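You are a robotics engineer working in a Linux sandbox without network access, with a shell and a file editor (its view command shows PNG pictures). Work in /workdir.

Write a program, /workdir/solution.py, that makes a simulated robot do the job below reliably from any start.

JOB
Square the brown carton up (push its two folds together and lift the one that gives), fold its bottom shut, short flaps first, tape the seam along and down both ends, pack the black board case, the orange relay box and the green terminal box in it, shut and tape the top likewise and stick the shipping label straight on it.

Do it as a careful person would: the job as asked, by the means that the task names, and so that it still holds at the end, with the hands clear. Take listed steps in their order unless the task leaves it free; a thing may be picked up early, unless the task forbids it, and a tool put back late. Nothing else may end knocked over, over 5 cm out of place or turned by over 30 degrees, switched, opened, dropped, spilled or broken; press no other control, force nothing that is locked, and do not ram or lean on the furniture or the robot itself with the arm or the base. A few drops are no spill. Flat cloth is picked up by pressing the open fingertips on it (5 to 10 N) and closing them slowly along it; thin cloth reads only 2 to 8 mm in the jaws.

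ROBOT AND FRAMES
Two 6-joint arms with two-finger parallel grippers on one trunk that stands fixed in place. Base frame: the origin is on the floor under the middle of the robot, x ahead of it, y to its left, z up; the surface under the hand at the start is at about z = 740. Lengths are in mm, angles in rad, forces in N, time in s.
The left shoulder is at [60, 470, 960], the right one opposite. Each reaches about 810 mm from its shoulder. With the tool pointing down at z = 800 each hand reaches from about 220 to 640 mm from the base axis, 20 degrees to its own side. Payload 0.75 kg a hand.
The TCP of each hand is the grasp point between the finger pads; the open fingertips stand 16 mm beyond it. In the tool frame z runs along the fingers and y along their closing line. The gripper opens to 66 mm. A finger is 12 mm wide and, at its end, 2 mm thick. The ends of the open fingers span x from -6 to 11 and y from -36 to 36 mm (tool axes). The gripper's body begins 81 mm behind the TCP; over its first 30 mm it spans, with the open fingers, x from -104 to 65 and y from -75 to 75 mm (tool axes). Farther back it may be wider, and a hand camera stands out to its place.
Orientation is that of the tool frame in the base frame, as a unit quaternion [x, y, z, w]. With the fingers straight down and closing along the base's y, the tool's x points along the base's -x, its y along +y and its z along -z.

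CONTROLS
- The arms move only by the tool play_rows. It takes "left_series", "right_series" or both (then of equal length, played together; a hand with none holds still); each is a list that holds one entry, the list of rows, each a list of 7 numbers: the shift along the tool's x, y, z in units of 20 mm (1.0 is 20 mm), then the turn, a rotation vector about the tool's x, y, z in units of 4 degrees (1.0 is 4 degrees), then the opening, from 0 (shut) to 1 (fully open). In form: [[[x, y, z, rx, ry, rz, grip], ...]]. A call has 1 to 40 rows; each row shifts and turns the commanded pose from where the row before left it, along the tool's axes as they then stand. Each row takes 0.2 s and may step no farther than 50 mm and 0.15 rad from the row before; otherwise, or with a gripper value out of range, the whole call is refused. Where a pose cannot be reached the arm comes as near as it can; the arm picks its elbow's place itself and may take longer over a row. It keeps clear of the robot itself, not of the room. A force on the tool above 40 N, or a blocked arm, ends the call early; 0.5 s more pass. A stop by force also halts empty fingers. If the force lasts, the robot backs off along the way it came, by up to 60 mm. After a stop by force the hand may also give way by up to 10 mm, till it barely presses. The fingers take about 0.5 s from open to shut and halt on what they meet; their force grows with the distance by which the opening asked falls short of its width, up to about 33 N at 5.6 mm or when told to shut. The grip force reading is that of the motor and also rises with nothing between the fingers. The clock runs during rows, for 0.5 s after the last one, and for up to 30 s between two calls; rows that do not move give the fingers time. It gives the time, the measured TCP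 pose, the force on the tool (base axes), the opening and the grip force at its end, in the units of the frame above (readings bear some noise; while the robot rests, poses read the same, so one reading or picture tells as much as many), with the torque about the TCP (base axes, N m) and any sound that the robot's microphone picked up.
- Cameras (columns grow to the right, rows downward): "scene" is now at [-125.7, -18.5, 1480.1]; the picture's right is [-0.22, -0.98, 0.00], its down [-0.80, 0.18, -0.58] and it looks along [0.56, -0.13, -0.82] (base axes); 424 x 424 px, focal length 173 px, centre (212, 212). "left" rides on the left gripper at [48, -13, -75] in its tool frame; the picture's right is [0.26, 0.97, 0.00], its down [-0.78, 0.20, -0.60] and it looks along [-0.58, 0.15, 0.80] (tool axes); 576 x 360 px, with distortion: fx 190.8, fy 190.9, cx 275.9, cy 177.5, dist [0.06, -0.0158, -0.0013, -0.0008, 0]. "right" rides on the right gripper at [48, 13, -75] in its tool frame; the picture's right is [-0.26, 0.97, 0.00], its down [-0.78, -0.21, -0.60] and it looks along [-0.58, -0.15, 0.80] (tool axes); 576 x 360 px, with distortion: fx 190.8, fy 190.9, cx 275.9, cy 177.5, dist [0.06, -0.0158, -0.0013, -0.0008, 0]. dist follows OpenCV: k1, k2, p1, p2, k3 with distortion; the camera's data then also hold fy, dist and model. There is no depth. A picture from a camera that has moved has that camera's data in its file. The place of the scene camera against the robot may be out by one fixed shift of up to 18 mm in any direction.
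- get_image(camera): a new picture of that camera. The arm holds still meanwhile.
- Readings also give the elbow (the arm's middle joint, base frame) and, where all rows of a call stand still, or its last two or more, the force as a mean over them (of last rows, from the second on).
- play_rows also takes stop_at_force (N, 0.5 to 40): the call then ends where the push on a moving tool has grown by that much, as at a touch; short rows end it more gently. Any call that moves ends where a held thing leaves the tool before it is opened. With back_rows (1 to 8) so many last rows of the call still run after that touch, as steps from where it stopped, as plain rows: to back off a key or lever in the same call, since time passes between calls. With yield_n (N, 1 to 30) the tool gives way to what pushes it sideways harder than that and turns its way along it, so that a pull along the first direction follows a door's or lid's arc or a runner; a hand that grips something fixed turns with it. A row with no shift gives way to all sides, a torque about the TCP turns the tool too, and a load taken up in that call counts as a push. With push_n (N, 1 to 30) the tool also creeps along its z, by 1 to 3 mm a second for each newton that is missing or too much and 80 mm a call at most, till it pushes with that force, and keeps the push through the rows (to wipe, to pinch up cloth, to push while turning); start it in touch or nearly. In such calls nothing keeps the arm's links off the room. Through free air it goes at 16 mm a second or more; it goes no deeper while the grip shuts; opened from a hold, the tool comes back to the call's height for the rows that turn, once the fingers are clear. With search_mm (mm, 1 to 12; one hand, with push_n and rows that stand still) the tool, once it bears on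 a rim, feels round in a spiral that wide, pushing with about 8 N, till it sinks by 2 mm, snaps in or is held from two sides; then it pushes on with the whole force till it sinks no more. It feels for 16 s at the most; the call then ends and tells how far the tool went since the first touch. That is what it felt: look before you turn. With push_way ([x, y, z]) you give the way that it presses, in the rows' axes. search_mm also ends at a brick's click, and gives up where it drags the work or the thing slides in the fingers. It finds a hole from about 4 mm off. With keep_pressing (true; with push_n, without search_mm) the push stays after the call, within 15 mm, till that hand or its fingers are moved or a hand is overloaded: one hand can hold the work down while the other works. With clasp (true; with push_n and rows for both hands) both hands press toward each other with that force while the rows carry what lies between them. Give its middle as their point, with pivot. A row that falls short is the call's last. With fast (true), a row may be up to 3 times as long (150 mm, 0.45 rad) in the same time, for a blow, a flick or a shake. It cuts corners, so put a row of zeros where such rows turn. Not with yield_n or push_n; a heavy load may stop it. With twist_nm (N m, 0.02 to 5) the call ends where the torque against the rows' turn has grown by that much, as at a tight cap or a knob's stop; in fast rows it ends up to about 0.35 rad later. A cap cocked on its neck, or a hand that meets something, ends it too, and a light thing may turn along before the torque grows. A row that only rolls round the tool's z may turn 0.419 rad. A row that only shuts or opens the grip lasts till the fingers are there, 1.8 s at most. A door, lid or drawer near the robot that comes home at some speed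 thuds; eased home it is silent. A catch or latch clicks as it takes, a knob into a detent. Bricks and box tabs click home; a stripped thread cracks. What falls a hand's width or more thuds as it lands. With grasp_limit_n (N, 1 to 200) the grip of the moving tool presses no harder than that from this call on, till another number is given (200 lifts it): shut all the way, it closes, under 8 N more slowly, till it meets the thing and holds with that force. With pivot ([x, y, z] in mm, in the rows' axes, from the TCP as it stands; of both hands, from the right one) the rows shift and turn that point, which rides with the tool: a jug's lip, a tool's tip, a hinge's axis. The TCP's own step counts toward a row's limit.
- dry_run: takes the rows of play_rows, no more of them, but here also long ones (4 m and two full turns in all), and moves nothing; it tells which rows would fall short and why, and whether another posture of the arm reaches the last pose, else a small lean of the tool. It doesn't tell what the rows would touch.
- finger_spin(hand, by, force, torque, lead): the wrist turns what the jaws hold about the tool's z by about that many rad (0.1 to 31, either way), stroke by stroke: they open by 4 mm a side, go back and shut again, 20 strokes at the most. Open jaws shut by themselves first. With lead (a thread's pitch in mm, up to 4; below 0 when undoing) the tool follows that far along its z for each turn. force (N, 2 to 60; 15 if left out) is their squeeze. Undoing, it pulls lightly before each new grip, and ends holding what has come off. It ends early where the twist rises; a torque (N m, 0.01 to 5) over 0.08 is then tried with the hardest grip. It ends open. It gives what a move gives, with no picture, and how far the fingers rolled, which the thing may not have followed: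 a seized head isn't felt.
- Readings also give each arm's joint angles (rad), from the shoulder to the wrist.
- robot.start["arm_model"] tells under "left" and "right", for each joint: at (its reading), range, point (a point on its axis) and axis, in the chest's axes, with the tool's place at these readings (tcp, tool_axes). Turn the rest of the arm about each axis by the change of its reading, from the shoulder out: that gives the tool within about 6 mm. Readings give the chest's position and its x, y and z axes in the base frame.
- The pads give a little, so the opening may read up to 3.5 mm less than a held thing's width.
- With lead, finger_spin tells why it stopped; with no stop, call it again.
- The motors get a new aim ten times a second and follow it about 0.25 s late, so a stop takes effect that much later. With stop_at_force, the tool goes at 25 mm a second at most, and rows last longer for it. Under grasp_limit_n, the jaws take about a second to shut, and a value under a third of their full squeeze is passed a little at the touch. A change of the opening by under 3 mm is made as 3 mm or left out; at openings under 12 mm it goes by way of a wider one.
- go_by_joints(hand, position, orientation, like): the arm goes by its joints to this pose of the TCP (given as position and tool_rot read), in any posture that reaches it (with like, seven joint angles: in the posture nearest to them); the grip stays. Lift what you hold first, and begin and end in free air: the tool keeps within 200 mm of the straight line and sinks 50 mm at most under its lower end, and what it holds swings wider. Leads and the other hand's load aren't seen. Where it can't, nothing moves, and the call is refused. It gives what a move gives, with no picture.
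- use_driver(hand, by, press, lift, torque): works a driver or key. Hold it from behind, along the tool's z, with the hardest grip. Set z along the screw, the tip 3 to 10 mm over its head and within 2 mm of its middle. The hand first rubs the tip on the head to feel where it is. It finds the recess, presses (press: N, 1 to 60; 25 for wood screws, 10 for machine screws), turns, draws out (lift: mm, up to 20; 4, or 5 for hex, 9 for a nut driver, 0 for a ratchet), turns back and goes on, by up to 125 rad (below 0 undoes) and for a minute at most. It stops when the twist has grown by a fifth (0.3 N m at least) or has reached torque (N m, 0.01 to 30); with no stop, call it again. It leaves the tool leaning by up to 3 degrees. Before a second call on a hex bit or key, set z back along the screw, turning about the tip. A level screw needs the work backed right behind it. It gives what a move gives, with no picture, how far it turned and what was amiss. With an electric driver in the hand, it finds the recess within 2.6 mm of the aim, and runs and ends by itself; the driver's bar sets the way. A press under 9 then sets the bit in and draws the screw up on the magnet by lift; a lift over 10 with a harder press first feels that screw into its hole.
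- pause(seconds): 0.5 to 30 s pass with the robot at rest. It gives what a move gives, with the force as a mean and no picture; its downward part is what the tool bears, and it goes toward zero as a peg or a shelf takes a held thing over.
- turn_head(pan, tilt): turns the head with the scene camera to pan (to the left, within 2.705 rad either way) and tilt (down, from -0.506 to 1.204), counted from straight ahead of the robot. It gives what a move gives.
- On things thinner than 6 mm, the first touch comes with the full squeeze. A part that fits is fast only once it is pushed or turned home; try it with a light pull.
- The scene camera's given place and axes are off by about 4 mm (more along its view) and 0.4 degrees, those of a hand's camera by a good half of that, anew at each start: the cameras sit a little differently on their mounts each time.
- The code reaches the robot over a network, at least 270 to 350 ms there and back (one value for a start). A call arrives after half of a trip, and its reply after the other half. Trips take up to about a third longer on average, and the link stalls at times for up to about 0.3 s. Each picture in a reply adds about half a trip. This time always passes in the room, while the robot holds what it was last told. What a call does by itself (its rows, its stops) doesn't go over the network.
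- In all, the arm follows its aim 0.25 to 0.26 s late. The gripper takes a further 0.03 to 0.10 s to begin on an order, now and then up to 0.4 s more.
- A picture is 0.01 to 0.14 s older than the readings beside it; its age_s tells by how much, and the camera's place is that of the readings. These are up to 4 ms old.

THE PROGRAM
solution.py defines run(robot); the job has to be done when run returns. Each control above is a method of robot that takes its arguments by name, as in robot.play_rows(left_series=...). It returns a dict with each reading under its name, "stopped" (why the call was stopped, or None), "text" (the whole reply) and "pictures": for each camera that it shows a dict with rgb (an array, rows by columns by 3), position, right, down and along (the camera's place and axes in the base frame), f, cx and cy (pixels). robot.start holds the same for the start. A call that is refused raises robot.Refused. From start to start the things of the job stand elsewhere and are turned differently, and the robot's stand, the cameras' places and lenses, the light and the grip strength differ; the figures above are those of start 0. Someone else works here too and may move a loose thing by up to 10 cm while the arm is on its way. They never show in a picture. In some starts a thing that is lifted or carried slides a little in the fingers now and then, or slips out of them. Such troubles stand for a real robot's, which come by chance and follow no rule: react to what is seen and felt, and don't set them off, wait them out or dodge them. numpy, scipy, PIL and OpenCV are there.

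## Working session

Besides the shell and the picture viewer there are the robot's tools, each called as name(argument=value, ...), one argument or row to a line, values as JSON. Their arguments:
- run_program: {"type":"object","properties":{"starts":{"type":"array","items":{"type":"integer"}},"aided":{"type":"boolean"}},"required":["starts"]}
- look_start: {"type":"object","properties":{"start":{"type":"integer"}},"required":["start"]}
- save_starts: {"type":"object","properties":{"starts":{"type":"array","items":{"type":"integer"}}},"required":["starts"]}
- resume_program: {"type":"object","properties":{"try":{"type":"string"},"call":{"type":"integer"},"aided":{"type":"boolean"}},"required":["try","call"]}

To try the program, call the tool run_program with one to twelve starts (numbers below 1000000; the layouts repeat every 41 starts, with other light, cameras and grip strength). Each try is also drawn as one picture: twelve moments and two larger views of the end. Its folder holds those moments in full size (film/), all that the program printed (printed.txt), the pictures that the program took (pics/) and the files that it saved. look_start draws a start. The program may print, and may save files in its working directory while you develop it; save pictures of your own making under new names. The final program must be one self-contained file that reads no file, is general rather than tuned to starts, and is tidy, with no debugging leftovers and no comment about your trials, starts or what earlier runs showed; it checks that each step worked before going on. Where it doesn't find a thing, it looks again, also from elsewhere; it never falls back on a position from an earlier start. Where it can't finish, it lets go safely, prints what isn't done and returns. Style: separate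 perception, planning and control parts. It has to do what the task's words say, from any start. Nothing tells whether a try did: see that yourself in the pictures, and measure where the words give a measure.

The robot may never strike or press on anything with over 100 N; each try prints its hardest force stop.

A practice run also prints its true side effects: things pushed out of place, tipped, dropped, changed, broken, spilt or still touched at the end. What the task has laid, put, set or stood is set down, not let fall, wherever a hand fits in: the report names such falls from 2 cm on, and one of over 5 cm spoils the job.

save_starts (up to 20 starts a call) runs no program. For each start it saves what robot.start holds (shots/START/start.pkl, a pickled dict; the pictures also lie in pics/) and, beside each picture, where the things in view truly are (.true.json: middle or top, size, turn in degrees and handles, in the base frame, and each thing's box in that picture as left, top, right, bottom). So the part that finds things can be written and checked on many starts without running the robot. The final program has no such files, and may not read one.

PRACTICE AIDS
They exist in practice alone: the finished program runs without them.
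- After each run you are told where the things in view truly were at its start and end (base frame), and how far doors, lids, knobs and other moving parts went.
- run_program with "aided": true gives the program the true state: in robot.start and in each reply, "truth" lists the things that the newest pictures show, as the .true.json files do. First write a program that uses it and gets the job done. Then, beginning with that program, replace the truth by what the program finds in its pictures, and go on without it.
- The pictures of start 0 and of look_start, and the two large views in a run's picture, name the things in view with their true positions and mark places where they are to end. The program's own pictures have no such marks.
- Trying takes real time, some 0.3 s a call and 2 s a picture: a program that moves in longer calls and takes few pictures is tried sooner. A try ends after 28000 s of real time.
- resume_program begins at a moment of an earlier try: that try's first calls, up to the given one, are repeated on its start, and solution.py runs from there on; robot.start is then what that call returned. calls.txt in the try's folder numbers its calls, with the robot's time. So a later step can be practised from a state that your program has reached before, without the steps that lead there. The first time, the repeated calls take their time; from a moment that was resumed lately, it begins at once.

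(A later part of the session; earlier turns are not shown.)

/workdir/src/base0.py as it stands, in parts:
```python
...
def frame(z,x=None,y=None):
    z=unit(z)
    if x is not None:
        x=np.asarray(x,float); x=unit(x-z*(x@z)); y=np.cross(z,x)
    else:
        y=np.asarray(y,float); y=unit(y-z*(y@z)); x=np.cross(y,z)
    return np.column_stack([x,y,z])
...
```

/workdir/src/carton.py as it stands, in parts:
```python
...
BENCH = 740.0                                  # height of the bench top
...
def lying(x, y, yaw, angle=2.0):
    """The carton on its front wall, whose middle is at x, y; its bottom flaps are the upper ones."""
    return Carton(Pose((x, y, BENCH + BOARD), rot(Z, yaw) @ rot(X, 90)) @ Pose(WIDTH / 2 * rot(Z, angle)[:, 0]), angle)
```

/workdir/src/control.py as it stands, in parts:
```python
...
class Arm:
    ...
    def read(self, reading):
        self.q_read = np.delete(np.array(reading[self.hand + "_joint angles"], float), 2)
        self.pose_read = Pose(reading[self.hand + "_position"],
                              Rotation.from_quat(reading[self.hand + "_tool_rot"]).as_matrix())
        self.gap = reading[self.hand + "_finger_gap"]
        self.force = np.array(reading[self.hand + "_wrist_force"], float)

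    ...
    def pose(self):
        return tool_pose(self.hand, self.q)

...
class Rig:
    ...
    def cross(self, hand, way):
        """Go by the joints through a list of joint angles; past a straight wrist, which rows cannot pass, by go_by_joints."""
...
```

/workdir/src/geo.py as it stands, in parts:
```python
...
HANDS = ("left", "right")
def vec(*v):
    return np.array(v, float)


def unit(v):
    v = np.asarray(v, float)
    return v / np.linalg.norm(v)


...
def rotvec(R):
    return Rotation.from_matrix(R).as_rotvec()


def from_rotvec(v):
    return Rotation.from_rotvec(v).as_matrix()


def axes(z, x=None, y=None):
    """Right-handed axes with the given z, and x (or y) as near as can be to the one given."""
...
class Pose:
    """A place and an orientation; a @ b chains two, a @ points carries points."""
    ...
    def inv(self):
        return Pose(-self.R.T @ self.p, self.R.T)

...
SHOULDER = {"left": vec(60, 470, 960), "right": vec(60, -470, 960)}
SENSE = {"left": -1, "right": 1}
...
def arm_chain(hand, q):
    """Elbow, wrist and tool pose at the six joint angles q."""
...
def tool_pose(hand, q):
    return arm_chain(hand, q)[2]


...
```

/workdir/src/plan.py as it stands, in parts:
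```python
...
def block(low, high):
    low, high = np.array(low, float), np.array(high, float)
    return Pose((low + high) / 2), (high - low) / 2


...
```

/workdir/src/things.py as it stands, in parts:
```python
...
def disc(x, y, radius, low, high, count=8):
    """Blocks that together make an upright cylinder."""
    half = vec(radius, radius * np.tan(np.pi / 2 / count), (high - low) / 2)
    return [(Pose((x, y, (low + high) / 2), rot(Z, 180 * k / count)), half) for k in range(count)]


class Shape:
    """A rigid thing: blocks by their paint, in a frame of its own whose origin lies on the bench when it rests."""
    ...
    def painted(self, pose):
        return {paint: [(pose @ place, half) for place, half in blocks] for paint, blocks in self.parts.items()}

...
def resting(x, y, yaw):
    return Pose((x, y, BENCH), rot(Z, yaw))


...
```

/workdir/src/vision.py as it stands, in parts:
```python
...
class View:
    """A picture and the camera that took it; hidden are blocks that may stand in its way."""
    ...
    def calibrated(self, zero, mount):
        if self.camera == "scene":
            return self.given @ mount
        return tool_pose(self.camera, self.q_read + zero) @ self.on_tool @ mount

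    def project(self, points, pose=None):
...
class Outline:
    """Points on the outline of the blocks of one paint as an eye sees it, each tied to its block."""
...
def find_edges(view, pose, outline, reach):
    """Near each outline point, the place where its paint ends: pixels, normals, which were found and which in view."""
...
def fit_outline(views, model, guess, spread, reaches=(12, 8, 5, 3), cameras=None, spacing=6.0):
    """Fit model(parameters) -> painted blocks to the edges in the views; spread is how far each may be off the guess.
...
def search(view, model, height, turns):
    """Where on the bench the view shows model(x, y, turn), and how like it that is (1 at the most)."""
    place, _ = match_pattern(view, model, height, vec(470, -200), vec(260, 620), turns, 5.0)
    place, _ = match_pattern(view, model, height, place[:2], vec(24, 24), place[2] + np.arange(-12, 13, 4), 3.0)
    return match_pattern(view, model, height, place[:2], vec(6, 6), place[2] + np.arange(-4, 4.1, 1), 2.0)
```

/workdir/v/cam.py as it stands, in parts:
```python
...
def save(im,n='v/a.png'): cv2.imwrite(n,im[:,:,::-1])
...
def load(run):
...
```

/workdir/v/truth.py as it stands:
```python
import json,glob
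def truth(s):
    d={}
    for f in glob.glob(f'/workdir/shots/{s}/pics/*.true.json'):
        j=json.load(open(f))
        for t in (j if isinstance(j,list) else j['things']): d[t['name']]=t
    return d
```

View /workdir/v/a.png

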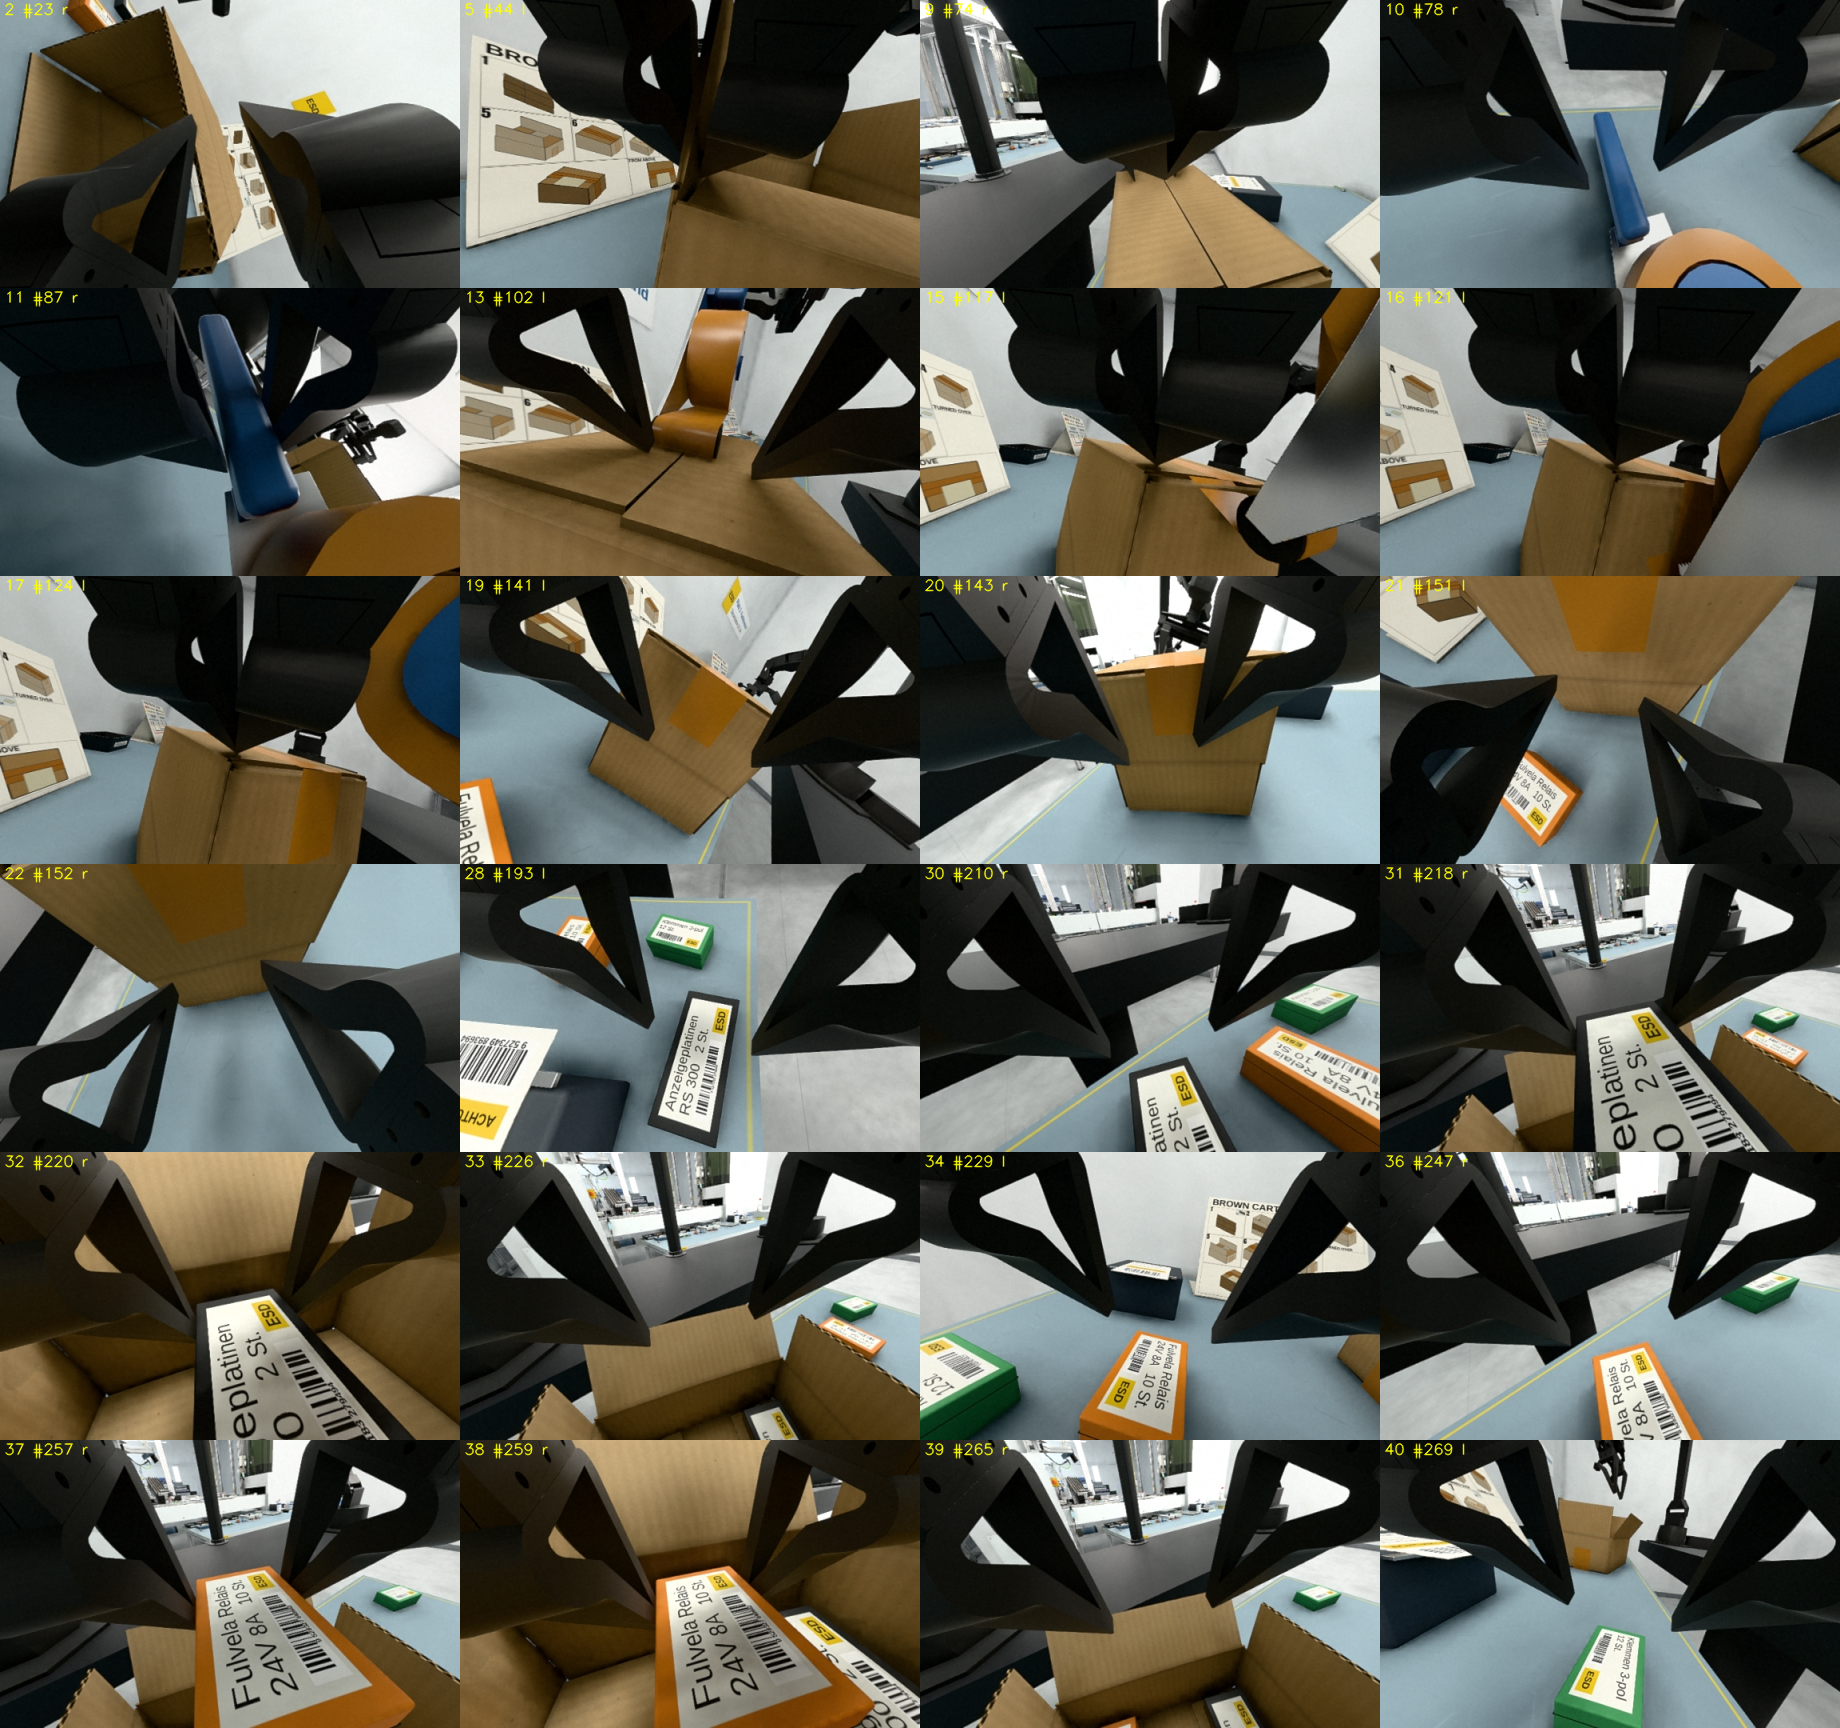

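```bash
cd /workdir && python3 - <<'E'
import re
s=open('src/plan.py').read()
# split the body model off
body='''# ---------------------------------------------------------------- the robot's body
def lattice(*ranges):
    return np.array(list(itertools.product(*(np.linspace(*r) for r in ranges))))


OPEN = 66.0                                    # the gripper's widest opening
FINGER_POINTS = np.vstack([lattice((-back, fore, 2), (0, thick, 2), (z, z, 1)) for z, back, fore, thick in
                           ((16, 4, 8, 2), (-4, 11, 15, 8), (-24, 18, 22, 14), (-45, 25, 30, 20), (-68, 25, 28, 24))])
PALM_POINTS = np.vstack([lattice((-20, 20, 2), (-75, 75, 7), (-81, -105, 2)),        # the fingers' rail
                         lattice((45, 68, 2), (-28, 28, 3), (-72, -95, 2)),          # the camera
                         lattice((-104, -40, 3), (-25, 25, 2), (-90, -150, 3)),      # the bracket behind
                         lattice((-32, 32, 2), (-32, 32, 2), (-130, -220, 4))])      # the wrist
HAND_BLOCKS = [block((-20, -75, -105), (68, 75, -78)), block((-104, -32, -225), (32, 32, -90))]
CAMERA = {hand: Pose((48, 13 * s, -75), axes(vec(-0.58, -0.15 * s, 0.8), x=vec(-0.26 * s, 0.97, 0)))
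          for hand, s in SENSE.items()}


def hand_points(opening):
    """Points on the hand's skin, in the tool frame."""
    finger = FINGER_POINTS + opening / 2 * Y
    return np.vstack([PALM_POINTS, finger, finger * vec(1, -1, 1)])


def finger_blocks(tool, opening):
    return [(tool @ Pose((2, side * (opening / 2 + thick / 2), z)), vec(wide, thick / 2 + 1, long)) for side in (-1, 1)
            for z, long, wide, thick in ((6, 11, 12, 8), (-17, 12, 19, 16), (-55, 26, 27, 28))]


def arm_blocks(hand, q, opening):
    """Blocks that hold a whole arm."""
    elbow, wrist, tool = arm_chain(hand, q)
    blocks = finger_blocks(tool, opening) + [(tool @ pose, half) for pose, half in HAND_BLOCKS]
    for a, b in ((SHOULDER[hand], elbow), (elbow, wrist)):
        blocks.append((Pose((a + b) / 2, axes(b - a, x=vec(0.6, 0.7, 0.1))), vec(38, 38, np.linalg.norm(b - a) / 2 + 20)))
    return blocks
'''
open('src/body.py','w').write(body)
open('src/ORDER','w').write('geo head carton things body vision see\n')
E
cat > src/see.py <<'E'
# ---------------------------------------------------------------- perception: the things on the bench
ZERO_SPREAD = np.radians(vec(2, 2, 2, 4, 3, 3))
MOUNT_SPREAD = vec(2.3, 2.3, 4, 0.25, 0.25, 0.25)
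HEAD_SPREAD = vec(11, 11, 12, 0.4, 0.4, 0.4)


def small_pose(x):
    return Pose(x[:3], from_rotvec(np.radians(x[3:])))


def calibrate(views, flat):
    """From views of the flat carton: its place, each camera's joint zeros and mount, and how well each view agrees."""
    def parts(p):
        return {"left": (p[3:9], small_pose(p[9:15])), "right": (p[15:21], small_pose(p[21:27])), "scene": (None, small_pose(p[27:]))}

    def cameras(p):
        found = parts(p)
        return [view.calibrated(*found[view.camera]) for view in views]

    spread = np.r_[15, 15, 3, ZERO_SPREAD, MOUNT_SPREAD, ZERO_SPREAD, MOUNT_SPREAD, HEAD_SPREAD]
    p, _, counts = fit_outline(views, lambda p: {"card": lying(*p[:3]).blocks()}, np.r_[flat, np.zeros(30)], spread,
                               (36, 28, 20, 14, 10, 6, 4, 3), cameras)
    return p[:3], parts(p), counts
E
cat > v/lib.py <<'E'
import sys; sys.path.insert(0,'/workdir/v')
from cam import load,save
from truth import truth
import pickle,glob,time,types
for _f in open('/workdir/src/ORDER').read().split(): exec(compile(open('/workdir/src/%s.py'%_f).read(),_f,'exec'))
np.set_printoptions(precision=1,suppress=True,linewidth=200)
def start(s): return pickle.load(open(f'/workdir/shots/{s}/start.pkl','rb'))
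def view_of(r,parts=None):
    """parts: camera -> (zero, mount)"""
    L=r['last']; qr={h:np.delete(np.array(L[h+'_joint angles'],float),2) for h in HANDS}
    parts=parts or {c:(np.zeros(6),Pose()) for c in ('left','right','scene')}
    hid=[]
    for h in HANDS:
        q=qr[h]+parts[h][0]; hid+=finger_blocks(tool_pose(h,q),L[h+'_finger_gap']) if h==r['cam'] else arm_blocks(h,q,L[h+'_finger_gap'])
    arm=None if r['cam']=='scene' else types.SimpleNamespace(hand=r['cam'],q_read=qr[r['cam']],zero=parts[r['cam']][0])
    v=View(r['pic'],parts[r['cam']][1],arm,hid); v.raw=r['pic']['rgb']; v.tools={h:tool_pose(h,qr[h]+parts[h][0]) for h in HANDS}
    return v
def old_recs(run='057'):
    rec={}; T={}
    for r in load(run):
        for t in r['truth'] or []: T[t['name']]=t
        r['T']=dict(T); rec[r['n']]=r
    return rec
def overlay(v,painted,k=1.5,reach=4,crop=None,spacing=6.):
    k=k*(3 if v.camera=='scene' else 1); im=cv2.resize(np.asarray(v.raw),None,fx=k,fy=k,interpolation=cv2.INTER_CUBIC); px=lambda u:tuple(int(round(x)) for x in (u+.5)*k-.5)
    pts=[]
    for paint in painted:
        o=Outline(painted,paint,v.pose.p,v.hidden,spacing)
        if not len(o.points): continue
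        pts.append(o.points)
        for u in v.project(o.points[(o.points-v.pose.p)@v.pose.R[:,2]>10]): cv2.circle(im,px(u),1,(255,0,0),-1)
        if len(PAINTS[paint])>1:
            uv,_,f,_=find_edges(v,v.pose,o,reach)
            for u in uv[f]: cv2.circle(im,px(u),1,(0,255,0),-1)
    if v.camera=='scene':
        k0=k/3; W,H=int(576*k0),int(360*k0); c=px(v.project(np.vstack(pts).mean(0))) if pts else (W,H); x=int(np.clip(c[0]-W//2,0,im.shape[1]-W)); y=int(np.clip(c[1]-H//2,0,im.shape[0]-H)); im=im[y:y+H,x:x+W]
    return np.ascontiguousarray(im)
def tile(ims,cols,name='/workdir/v/a.png'):
    H=min(i.shape[0] for i in ims); W=min(i.shape[1] for i in ims); ims=[i[:H,:W] for i in ims]
    while len(ims)%cols: ims.append(0*ims[0])
    save(np.vstack([np.hstack(ims[i:i+cols]) for i in range(0,len(ims),cols)]),name)
__all__=[k for k in list(globals()) if not k.startswith('__')]
E
cat > /tmp/z1.py <<'E'
import sys; sys.path.insert(0,'/workdir/v')
from lib import *
for s in (17,34):
    R=load('016_start%d'%s); print([(r['n'],r['cam'][0]) for r in R])
    sc=R[0]; v=view_of(sc); t=time.time()
    flat,l=search(v,lambda *p:{'card':lying(*p).blocks()},BENCH+8,np.arange(-180,0,12.)); print(flat,l,truth(s)['brown carton']['centre'],truth(s)['brown carton']['yaw'],time.time()-t)
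    use=R[:17]; t=time.time()
    flat,parts,counts=calibrate([view_of(r) for r in use],flat); print(flat,counts.T,time.time()-t)
    for c,(z,m) in parts.items(): print(c,None if z is None else np.degrees(z).round(2).tolist(),m.p,np.degrees(rotvec(m.R)).round(2).tolist())
    pickle.dump((flat,{c:(z,m.p,m.R) for c,(z,m) in parts.items()}),open('/workdir/v/parts%d.pkl'%s,'wb'))
    old=start(s); p=pickle.load(open('/workdir/cal/%s.pkl'%'_'.join('%.0f'%x for x in old['left_position']+old['right_position']),'rb')); print('old',p[:3],np.degrees(p[3:9]).round(2).tolist(),np.degrees(p[15:21]).round(2).tolist())
E
timeout 300 python3 /tmp/z1.py
```

```text
[(1, 's'), (4, 'l'), (6, 'l'), (8, 'l'), (10, 'l'), (12, 'l'), (14, 'l'), (16, 'l'), (18, 'l'), (20, 'l'), (22, 'l'), (24, 'l'), (26, 'l'), (28, 'l'), (30, 'l'), (32, 'l'), (34, 'l'), (36, 'l'), (38, 'l'), (40, 'l'), (42, 'l'), (44, 'l'), (46, 'l'), (48, 'l'), (50, 'l'), (52, 'l'), (54, 'l'), (56, 'l'), (58, 'l'), (60, 'l'), (62, 'l'), (64, 'l'), (66, 'l'), (68, 'l'), (70, 'l'), (72, 'l'), (74, 'l'), (76, 'l'), (78, 'l'), (80, 'l'), (82, 'l'), (84, 'l'), (86, 'l'), (88, 'l'), (90, 'l'), (92, 'l')]
[ 427. -135.  -90.] 0.8723278045654297 [425.0, -135.0, 742.0] -90.0 0.7998487949371338
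[ 421.8 -132.9  -89.9] [[247 126 139  69 158 146 175 166 151 143 131 123 158 156 104 167 132]
 [248 129 139  71 158 148 194 171 152 143 131 123 158 157 109 172 133]] 3.0963642597198486
left [0.33, 0.07, 0.27, -1.67, 1.16, -0.75] [ 1.2 -1.8  2. ] [-0.04, 0.05, 0.02]
right [0.0, 0.0, 0.0, 0.0, 0.0, 0.0] [0. 0. 0.] [0.0, 0.0, 0.0]
scene None [0.5 3.1 4.4] [-0.02, -0.06, -0.01]
old [ 423.5 -132.1  -89.6] [0.14, 0.08, 0.26, -1.63, 1.09, -0.58] [1.11, -0.02, 0.32, -1.57, -1.1, -1.52]
[(1, 's'), (4, 'l'), (6, 'l'), (8, 'l'), (10, 'l'), (12, 'l'), (14, 'l'), (16, 'l'), (18, 'l'), (20, 'l'), (22, 'l'), (24, 'l'), (26, 'l'), (28, 'l'), (30, 'l'), (32, 'l'), (34, 'l'), (36, 'l'), (38, 'l'), (40, 'l'), (42, 'l'), (44, 'l'), (46, 'l'), (48, 'l'), (50, 'l'), (52, 'l'), (54, 'l'), (56, 'l'), (58, 'l'), (60, 'l'), (62, 'l'), (64, 'l'), (66, 'l'), (68, 'l'), (70, 'l'), (72, 'l'), (74, 'l'), (76, 'l'), (78, 'l'), (80, 'l'), (82, 'l'), (84, 'l'), (86, 'l'), (88, 'l'), (90, 'l'), (92, 'l')]
[ 344. -157.  -86.] 0.7332631349563599 [329.0, -143.0, 742.0] -85.0 0.7933049201965332
[ 333.6 -137.2  -84.9] [[143 128 133 167 170  87 133 112 120 141 181  79 139 180 138  49 111]
 [209 155 138 174 172  94 134 140 129 150 181  81 154 198 141  52 124]] 3.0369935035705566
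left [1.36, 0.89, -0.6, -5.53, -0.45, -3.35] [-1.5 -1.6  4.3] [-0.16, 0.14, 0.16]
right [0.0, 0.0, 0.0, 0.0, 0.0, 0.0] [0. 0. 0.] [0.0, 0.0, 0.0]
scene None [-13.3   1.5   2.8] [0.02, -0.27, 0.06]
old [ 323.2 -144.7  -85.7] [2.37, 0.76, -0.58, -5.45, -0.55, -3.31] [0.12, -0.02, 0.03, -1.31, 2.72, 2.36]
```

```bash
cd /workdir && python3 - <<'E'
import sys; sys.path.insert(0,'/workdir/v')
from lib import *
for d in sorted(glob.glob('runs/01[5-9]*')):
    try: R=load(d[5:]); print(d,''.join(r['cam'][0] for r in R))
    except Exception as e: print(d,e)
E
```

```text
runs/015_start34 srsrsrsrsrs
runs/016_start17 slllllllllllllllllllllllllllllllllllllllllllll
runs/016_start34 slllllllllllllllllllllllllllllllllllllllllllll
runs/017_start17 sllllllllrrrrrrrr
runs/017_start34 sllllllllrrrrrrrr
runs/018_start17 rsrsrsrsrs
runs/018_start34 rsrsrsrsrs
runs/019_start17 srsrsrs
runs/019_start34 srsrsrs
```

```bash
cd /workdir && sed -i 's/016_start/017_start/; /print(\[(r\[.n.\]/s/; print.*//' /tmp/z1.py && timeout 300 python3 /tmp/z1.py; cat > /tmp/z2.py <<'E'
import sys; sys.path.insert(0,'/workdir/v')
from lib import *
flat,P=pickle.load(open('/workdir/v/parts17.pkl','rb')); parts={c:(z,Pose(p,R)) for c,(z,p,R) in P.items()}
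d=np.r_[flat[:2]-(425,-135),0]; R=old_recs('057'); ims=[]
for n in (78,351): print(R[n]['T']['blue tape gun'])
C=load('017_start17'); t=truth(17)['blue tape gun']; G=resting(*(t['centre']+d)[:2],t['yaw'])
for r in C:
    v=view_of(r,parts); o=Outline(GUN.painted(G),'blue',v.pose.p,v.hidden,6); o2=Outline(GUN.painted(G),'orange',v.pose.p,v.hidden,6)
    if len(o.points) and len(o2.points) and find_edges(v,v.pose,o,4)[3].sum()+find_edges(v,v.pose,o2,4)[3].sum()>40: ims.append(overlay(v,GUN.painted(G),1.1))
for n in (78,):
    v=view_of(R[n],parts); ims.append(overlay(v,GUN.painted(G),1.1))
print(len(ims)); tile(ims[-9:],3)
E
timeout 100 python3 /tmp/z2.py
```

```text
[ 427. -135.  -90.] 0.8840736150741577 [425.0, -135.0, 742.0] -90.0 0.7603063583374023
[ 423.7 -132.2  -89.6] [[247 174 162 153 189 212 180 155 173 165 138 141 166 160 160 132 171]
 [248 182 163 154 190 212 188 155 173 172 155 142 166 160 188 172 171]] 3.1102094650268555
left [0.14, 0.08, 0.24, -1.64, 1.09, -0.61] [ 0.8 -1.8  2.4] [0.01, 0.02, 0.01]
right [1.09, -0.02, 0.32, -1.57, -1.1, -1.52] [ 1.8 -0.2  3.7] [0.05, 0.07, 0.02]
scene None [0.6 2.1 5.7] [0.0, -0.12, -0.17]
old [ 423.5 -132.1  -89.6] [0.14, 0.08, 0.26, -1.63, 1.09, -0.58] [1.11, -0.02, 0.32, -1.57, -1.1, -1.52]
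[ 344. -156.  -86.] 0.72109454870224 [329.0, -143.0, 742.0] -85.0 0.7839674949645996
[ 323.6 -144.8  -85.7] [[153 160 153 214 163 152 132 149 146 145 120 110 130 106 164 179 139]
 [209 180 162 221 180 178 147 160 175 167 142 136 151 113 180 185 171]] 3.116230010986328
left [2.35, 0.79, -0.62, -5.45, -0.55, -3.27] [-1.7 -2.1  6.8] [-0.02, 0.15, 0.17]
right [0.09, 0.01, -0.01, -1.32, 2.73, 2.28] [1.8 1.1 1.1] [-0.14, 0.35, 0.26]
scene None [-8.9  8.  -2.9] [-0.04, -0.08, 0.39]
old [ 323.2 -144.7  -85.7] [2.37, 0.76, -0.58, -5.45, -0.55, -3.31] [0.12, -0.02, 0.03, -1.31, 2.72, 2.36]
{'name': 'blue tape gun', 'centre': [449.0, -533.0, 769.0], 'size': [307.0, 125.0, 58.0], 'yaw': 5.0, 'tilt': 0, 'foot_top_z': [740.0, 798.0], 'handles': [[357.0, -558.0, 769.0]]}
{'name': 'blue tape gun', 'centre': [449.0, -534.0, 769.0], 'size': [307.0, 125.0, 58.0], 'yaw': 6.0, 'tilt': 0, 'foot_top_z': [740.0, 798.0], 'handles': [[358.0, -560.0, 769.0]]}
13
```

View /workdir/v/a.png

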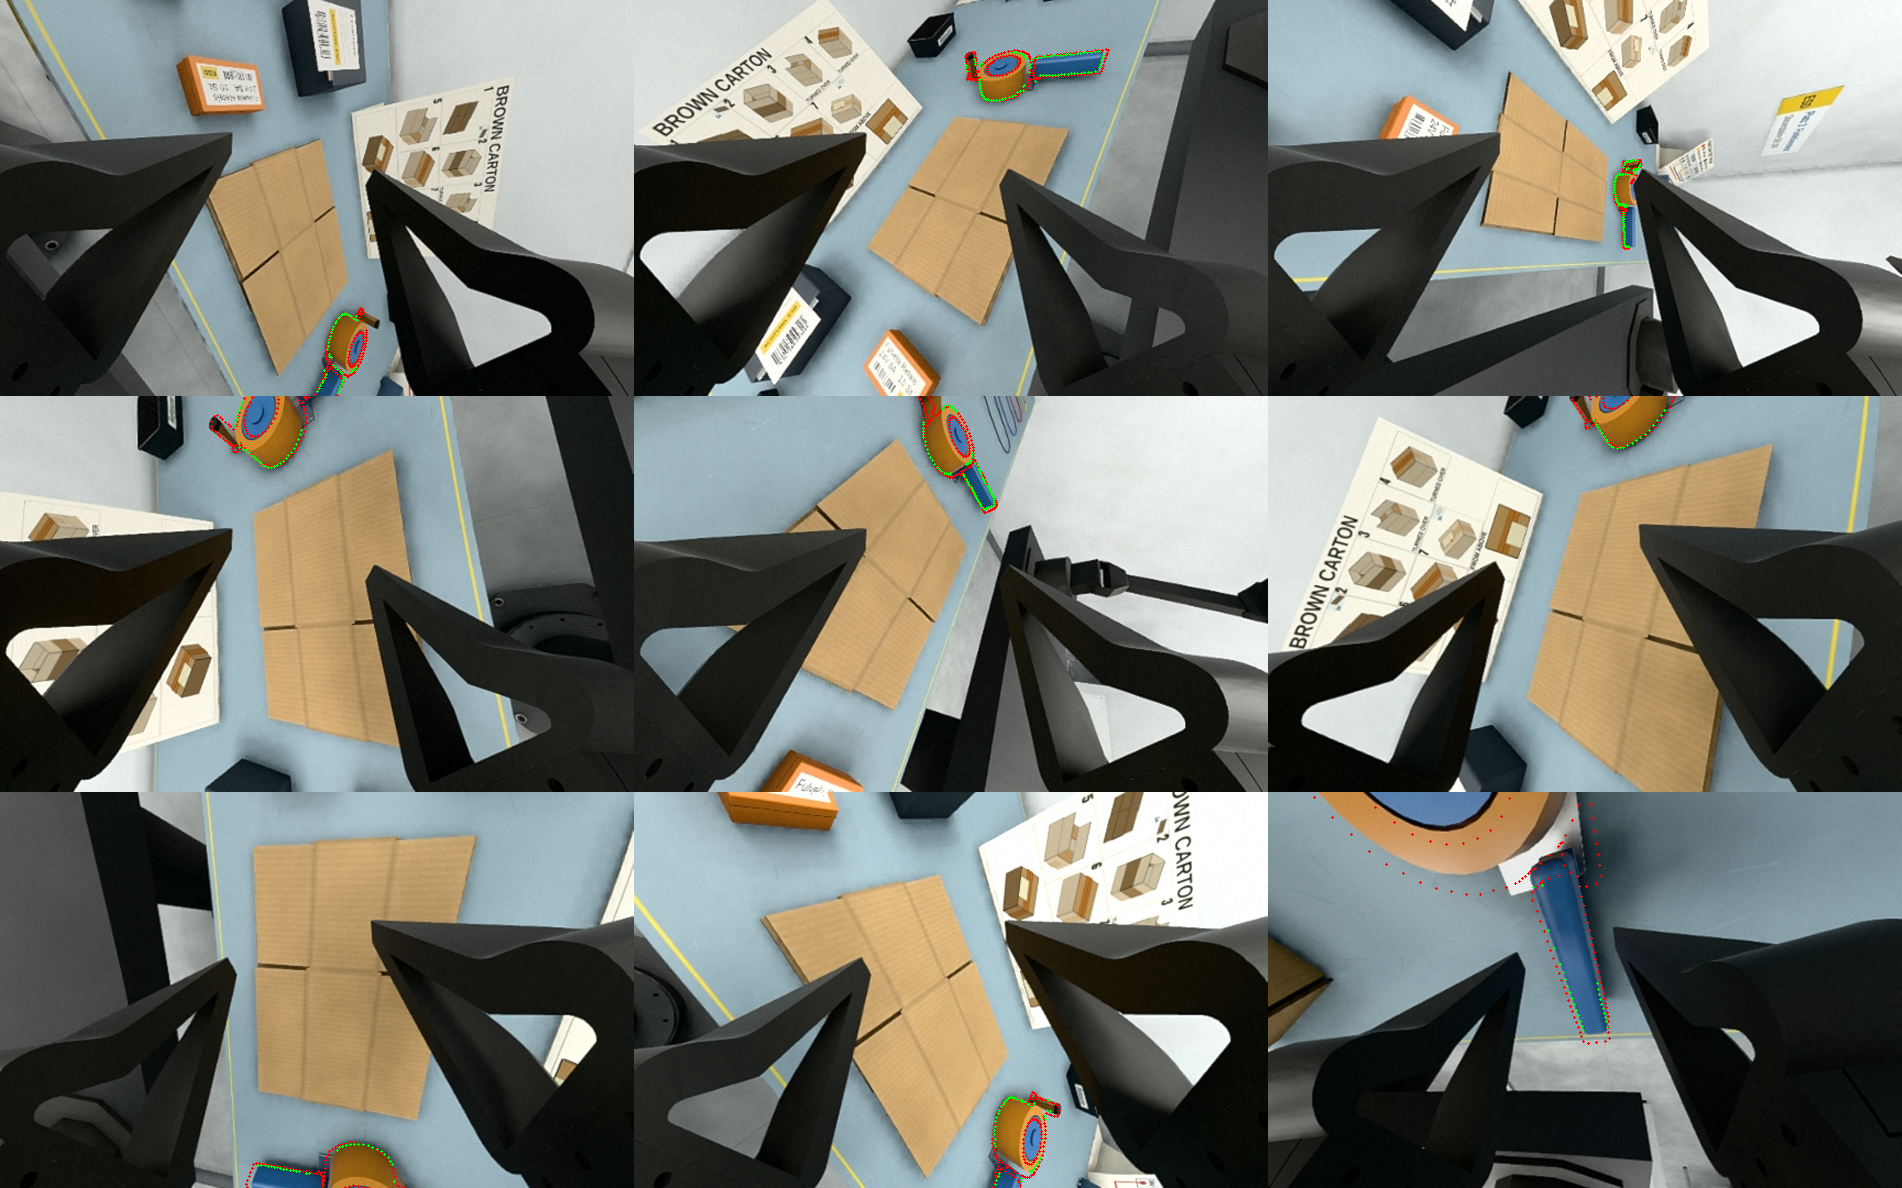

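```bash
cd /workdir && cat > /tmp/z3.py <<'E'
import sys; sys.path.insert(0,'/workdir/v')
from lib import *
def parts_of(s):
    flat,P=pickle.load(open('/workdir/v/parts%d.pkl'%s,'rb')); return flat,{c:(z,Pose(p,R)) for c,(z,p,R) in P.items()}
def rounded(low,high,r):
    pose,half=block(low,high); return [(pose,half-r*vec(*k)) for k in ((0,1,1),(1,0,1),(1,1,0),(.3,.3,.3))]
G0=vec(-155,-32,11,13,45,5, 33,9,54,5,53, 141,-50,12.5, 35)
GS=vec(5,5,1,3,3,2, 5,5,3,3,3, 3,3,1, 3)
def shape(g):
    x0,x1,hy,z0,z1,r,cx,cy,R,a,b,rx,ry,rr,hub=g
    return Shape('g',52,360,orange=disc(cx,cy,R,a,b,12)+disc(rx,ry,rr,a,b,4),blue=rounded((x0,-16.4-hy,z0),(x1,-16.4+hy,z1),r),hub=disc(cx,cy,hub,b,b+2))
flat,parts=parts_of(17); d=np.r_[flat[:2]-(425,-135),0]; R=old_recs('057')
rest=[view_of(r,parts) for r in load('017_start17')[1:]]+[view_of(R[78],parts)]
t=truth(17)['blue tape gun']; p0=np.r_[(t['centre']+d)[:2],t['yaw']]
p,doubt,cn=fit_outline(rest,lambda p:shape(p[3:]).painted(resting(*p[:3])),np.r_[p0,G0],np.r_[2,2,1,GS],(20,14,10,6,4,3,3),spacing=4.)
print(p0,p[:3]); print(p[3:]); print(doubt[3:]); print(cn.T)
ims=[overlay(rest[-1],shape(p[3:]).painted(resting(*p[:3])),1.1,spacing=3.)]
g=p[3:]; GRIP=Pose((-55,-17,20),axes(-Z,x=X))
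for n in (87,359,365,102,117,121,124,378,392,396,399):
    v=view_of(R[n],parts); T=v.tools['right']; t=R[n]['T']['blue tape gun']
    G=T@GRIP.inv(); h=G.R.T@(vec(*t['handles'][0])-t['centre']); w=np.cross(unit(vec(-93.7,-16.4,0)),unit(h)); G=Pose(t['centre']+d,G.R@from_rotvec(w))@Pose(-29*Z)
    H=G.inv()@T
    m=lambda x:shape(g).painted(T@small_pose(x)@H.inv())
    x,dd,cn=fit_outline([v],m,np.zeros(6),(4,2,4,3,3,3),(24,16,10,6,4,3),spacing=3.)
    G2=T@small_pose(x)@H.inv(); print(n,v.camera,x,dd,cn,'roller moved',G.R.T@(G2@ROLLER-G@ROLLER),'H',(G2.inv()@T).p)
    ims.append(overlay(v,m(x),1.1,spacing=3.))
tile(ims,3)
E
timeout 300 python3 /tmp/z3.py
```

```text
[ 447.7 -530.2    5. ] [ 449.4 -531.     5.4]
[-152.2  -29.2   11.    12.3   44.3    5.    38.4    7.7   54.     3.1   51.1  140.6  -49.    12.5   35. ]
[3.8 3.8 1.  2.1 2.1 2.  1.5 0.8 3.  2.2 2.2 1.7 2.4 1.  3. ]
[[174 223 100 113 188 164  80 204   0   0  53  41  87  20   0 113  38]
 [203 321 115 167 259 184 135 257   0  14  88  46 109  33   0 198 140]]
87 right [ 1.9  0.2  0.6  1.  -0.2 -0. ] [0.8 0.7 1.8 1.7 2.3 1.2] [[ 29 112]] roller moved [ 2.   0.1 -1.5] H [-57.1 -18.   22.1]
359 right [-0.9  1.7  4.4  2.5  0.1 -0. ] [1.5 1.  1.4 0.9 0.7 0.3] [[ 83 189]] roller moved [-0.6  1.1 -5.2] H [-56.2 -16.5  93.6]
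365 right [ 0.8  1.2  0.5 -0.1 -0.3  1.3] [1.1 0.7 2.2 2.4 2.6 1.2] [[ 19 127]] roller moved [ 0.1 -5.5 -1.4] H [-56.2 -18.1  21.4]
102 left [ 3.8  0.3  1.6  0.9  0.8 -1.1] [0.9 1.4 0.7 0.7 0.4 1.3] [[ 85 336]] roller moved [4.7 4.1 1.7] H [-64.4 -15.2  22.2]
117 left [-0.3 -0.   1.   2.3 -1.8  1. ] [1.  1.9 3.8 0.6 0.9 0.6] [[24 95]] roller moved [-0.5 -1.8 -8.8] H [-59.7 -18.8  27.7]
121 left [ 1.5  0.   1.1 -0.3 -0.7  0.5] [2.9 2.  3.5 3.  2.7 2.9] [[ 1 11]] roller moved [ 1.4 -1.7 -3.1] H [-60.6 -18.3  26.7]
124 left [ 0.7 -0.5  0.3 -0.1 -2.3 -0.4] [1.2 1.7 3.5 2.7 0.7 1.3] [[23 23]] roller moved [ 1.   2.2 -8.1] H [-60.7 -17.6  25.3]
378 left [ 6.1  0.8  0.6  1.5 -0.2  0.1] [0.7 1.  0.4 0.3 0.2 1. ] [[336 733]] roller moved [ 6.2 -0.6 -1.3] H [-67.6 -15.6  19.8]
392 left [-0.   0.  -0.   1.3  0.3  0.3] [4.  2.  4.  1.1 2.9 0.6] [[18 95]] roller moved [-0.1 -0.6  0.3] H [-61.  -18.5  24.6]
396 left [ 3.3  0.1  2.1 -0.3 -1.5  0.9] [2.8 2.  3.6 3.  2.7 2.9] [[ 1 34]] roller moved [ 3.1 -2.8 -6.8] H [-65.9 -19.   26. ]
399 left [ 1.5 -0.   0.1  0.1  0.9  0.2] [1.4 1.9 3.9 2.1 1.7 1.5] [[22 37]] roller moved [ 1.3 -0.6  3. ] H [-63.7 -17.5  22.9]
```

View /workdir/v/a.png

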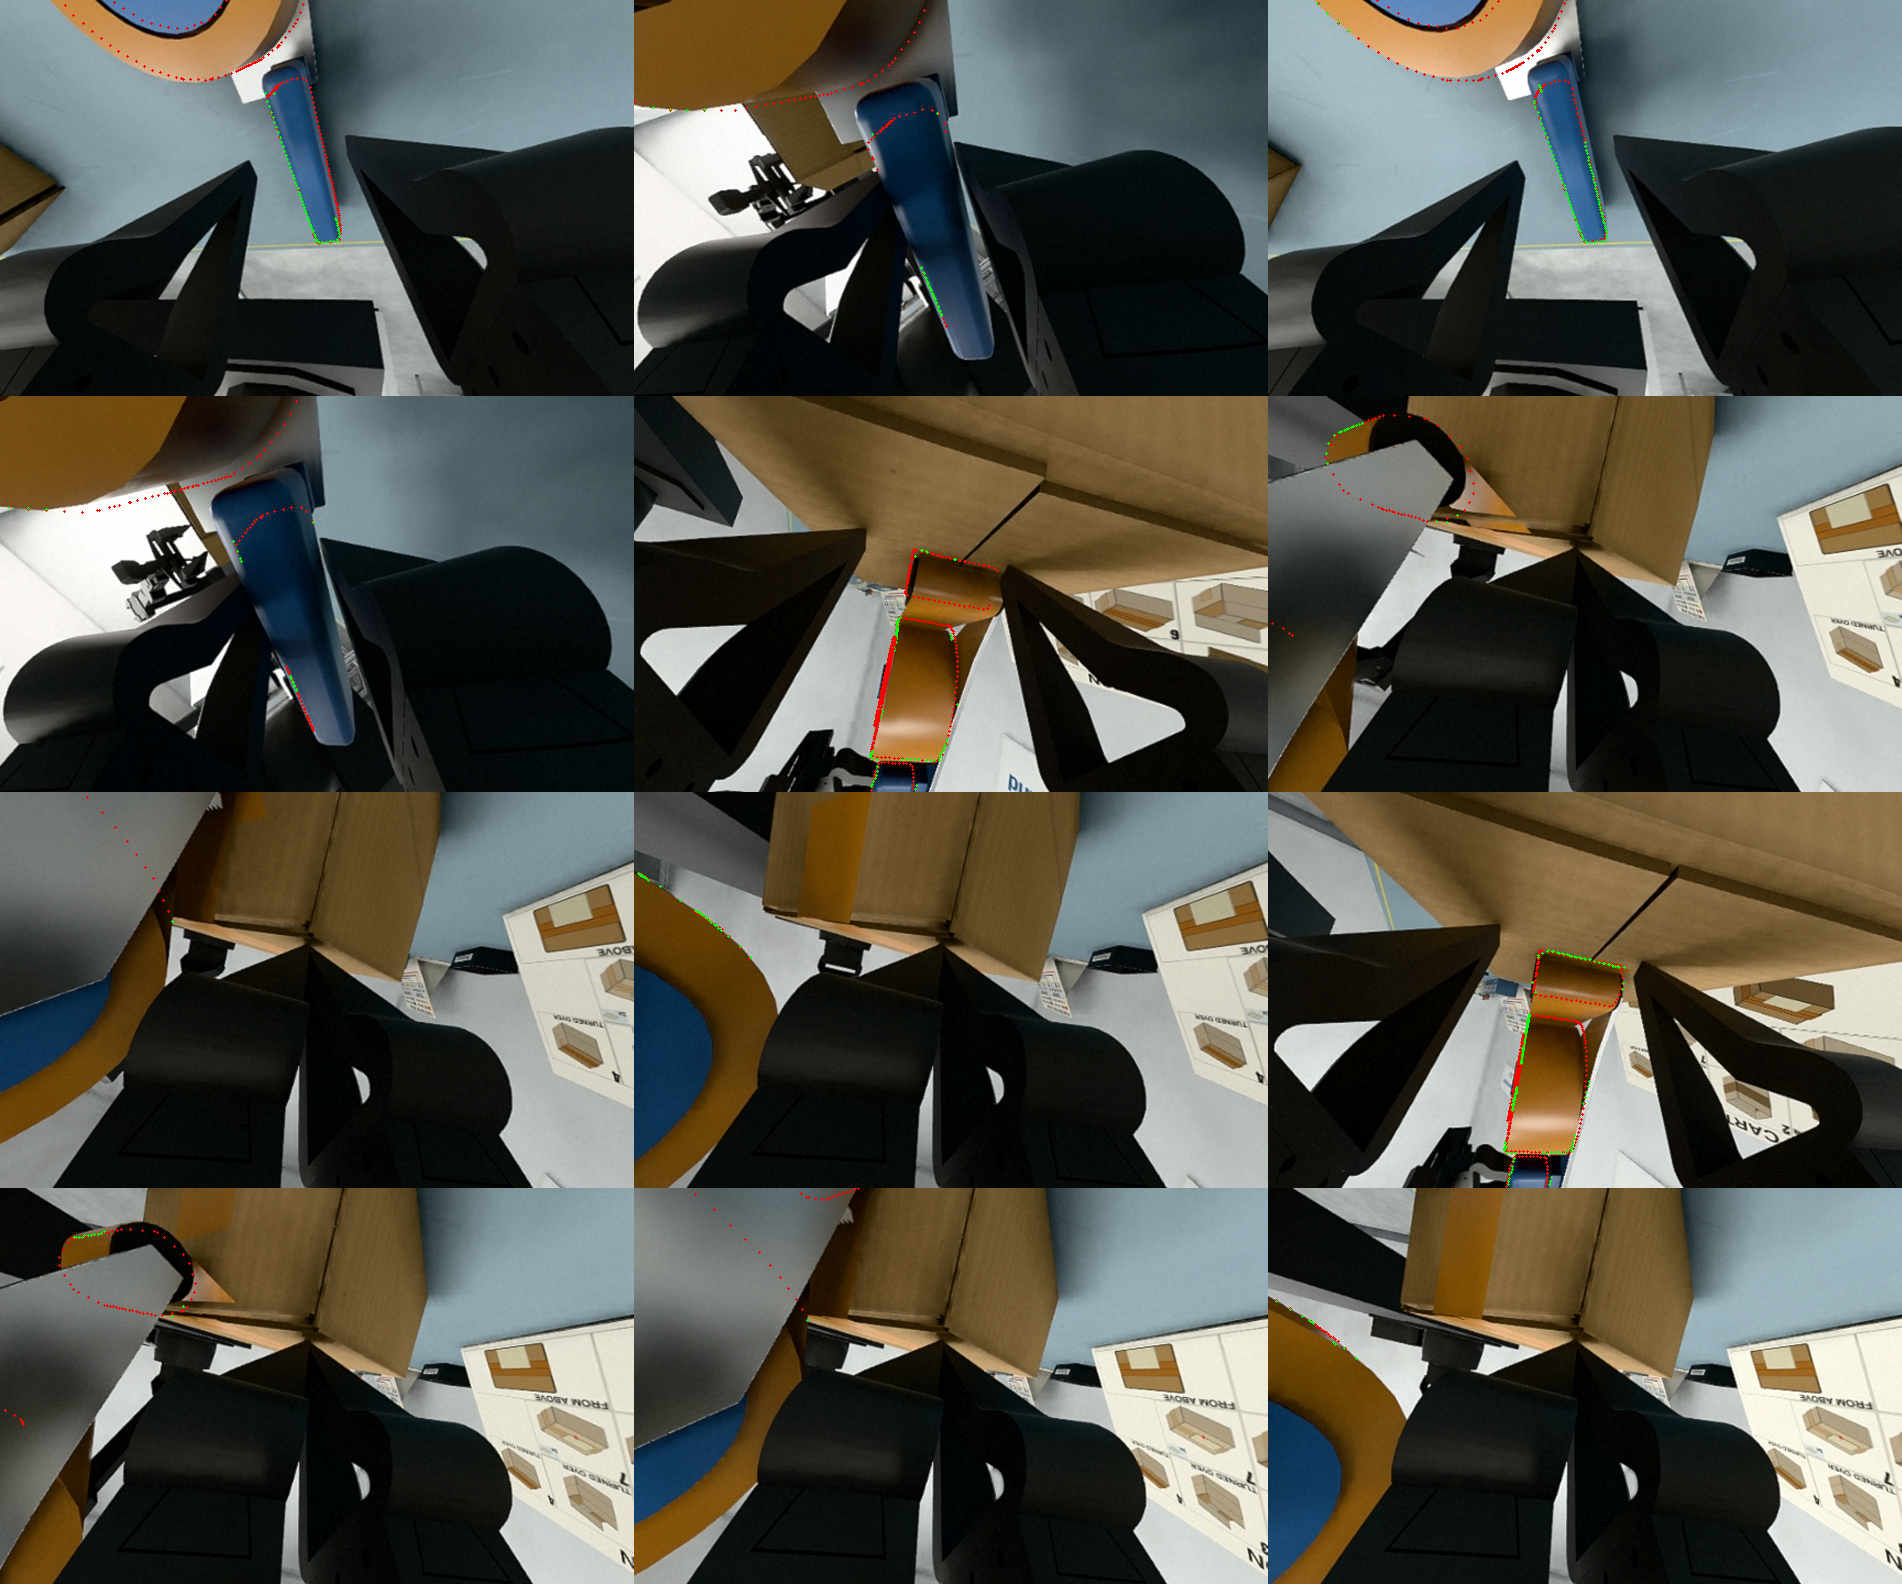

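```bash
cd /workdir && cat >> v/lib.py <<'E'
def parts_of(s):
    flat,P=pickle.load(open('/workdir/v/parts%d.pkl'%s,'rb')); return flat,{c:(z,Pose(p,R)) for c,(z,p,R) in P.items()}
__all__=[k for k in list(globals()) if not k.startswith('__')]
E
cat > /tmp/z3.py <<'E'
import sys; sys.path.insert(0,'/workdir/v')
from lib import *
import lib
_i=Outline.__init__
def init(s,painted,paint,*a):
    _i(s,painted,paint,*a); s.h0=np.array([h for _,h in painted[paint]])
def moved(s,painted):
    b=painted[s.paint]; R,p,h=np.array([x.R for x,_ in b]),np.array([x.p for x,_ in b]),np.array([x for _,x in b])
    return np.einsum('nij,nj->ni',R[s.index],s.local*(h/s.h0)[s.index])+p[s.index]
Outline.__init__=init; Outline.moved=moved
def rounded(low,high,r):
    pose,half=block(low,high); return [(pose,half-r*vec(*k)) for k in ((0,1,1),(1,0,1),(1,1,0),(.3,.3,.3))]
G0=vec(-153,-22,11,13,45,5, 37,8,55,5,53,35)
GS=vec(5,5,1,3,3,2, 5,5,3,3,3,3)
def shape(g):
    x0,x1,hy,z0,z1,r,cx,cy,R,a,b,hub=g
    return Shape('g',52,360,orange=disc(cx,cy,R,a,b,12),blue=rounded((x0,-16.4-hy,z0),(x1,-16.4+hy,z1),r),hub=disc(cx,cy,hub,b,b+2))
flat,parts=parts_of(17); d=np.r_[flat[:2]-(425,-135),0]; R=old_recs('057')
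rest=[view_of(r,parts) for r in load('017_start17')[9:]]+[view_of(R[78],parts)]
t=truth(17)['blue tape gun']; p0=np.r_[(t['centre']+d)[:2],t['yaw']]
GRIP=Pose((-55,-17,20),axes(-Z,x=X)); held=[view_of(R[n],parts) for n in (87,365,359)]
for v in held+rest[-1:]: v.hidden=[]
def cams(p):
    G=resting(*p[:3]); o=[v.pose for v in rest]
    for k,v in enumerate(held[:2]): o.append(G@GRIP@small_pose(p[15+6*k:21+6*k])@v.tools['right'].inv()@v.pose)
    return o+[G@resting(*p[27:30]).inv()@held[2].pose]
p,doubt,cn=fit_outline(rest+held,lambda p:shape(p[3:15]).painted(resting(*p[:3])),np.r_[p0,G0,np.zeros(12),p0+(0,-1,1)],np.r_[2,2,1,GS,[4,1,4,3,3,2]*2,2,2,1],(24,20,14,10,6,4,3,3),cams,spacing=3.)
print(p0,p[:3],p[27:]); print(p[3:15]); print(doubt[3:15]); print(p[15:27]); print(cn.T)
ims=[]
for v,c in list(zip(rest+held,cams(p)))[-6:]: v.pose=c; ims.append(overlay(v,shape(p[3:15]).painted(resting(*p[:3])),1.1,spacing=3.))
tile(ims,3)
E
timeout 300 python3 /tmp/z3.py
```

```text
[ 447.7 -530.2    5. ] [ 448.  -529.4    5.2] [ 448.  -530.8    5.8]
[-151.2  -18.3    9.5   11.9   43.8    5.9   38.6    9.    52.2    3.2   54.    35. ]
[1.4 1.3 0.3 0.6 0.9 1.5 1.2 0.7 0.3 0.4 0.5 3. ]
[-0.6 -1.1  2.4  2.1  4.5 -2.3 -1.1 -0.2  5.5  1.2 -0.1 -3.7]
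[[  0   2  75  56 122  37   0 161  81  79  45  79]
 [  0  20  85  62 151  46   0 213 184 211 206 183]]
```

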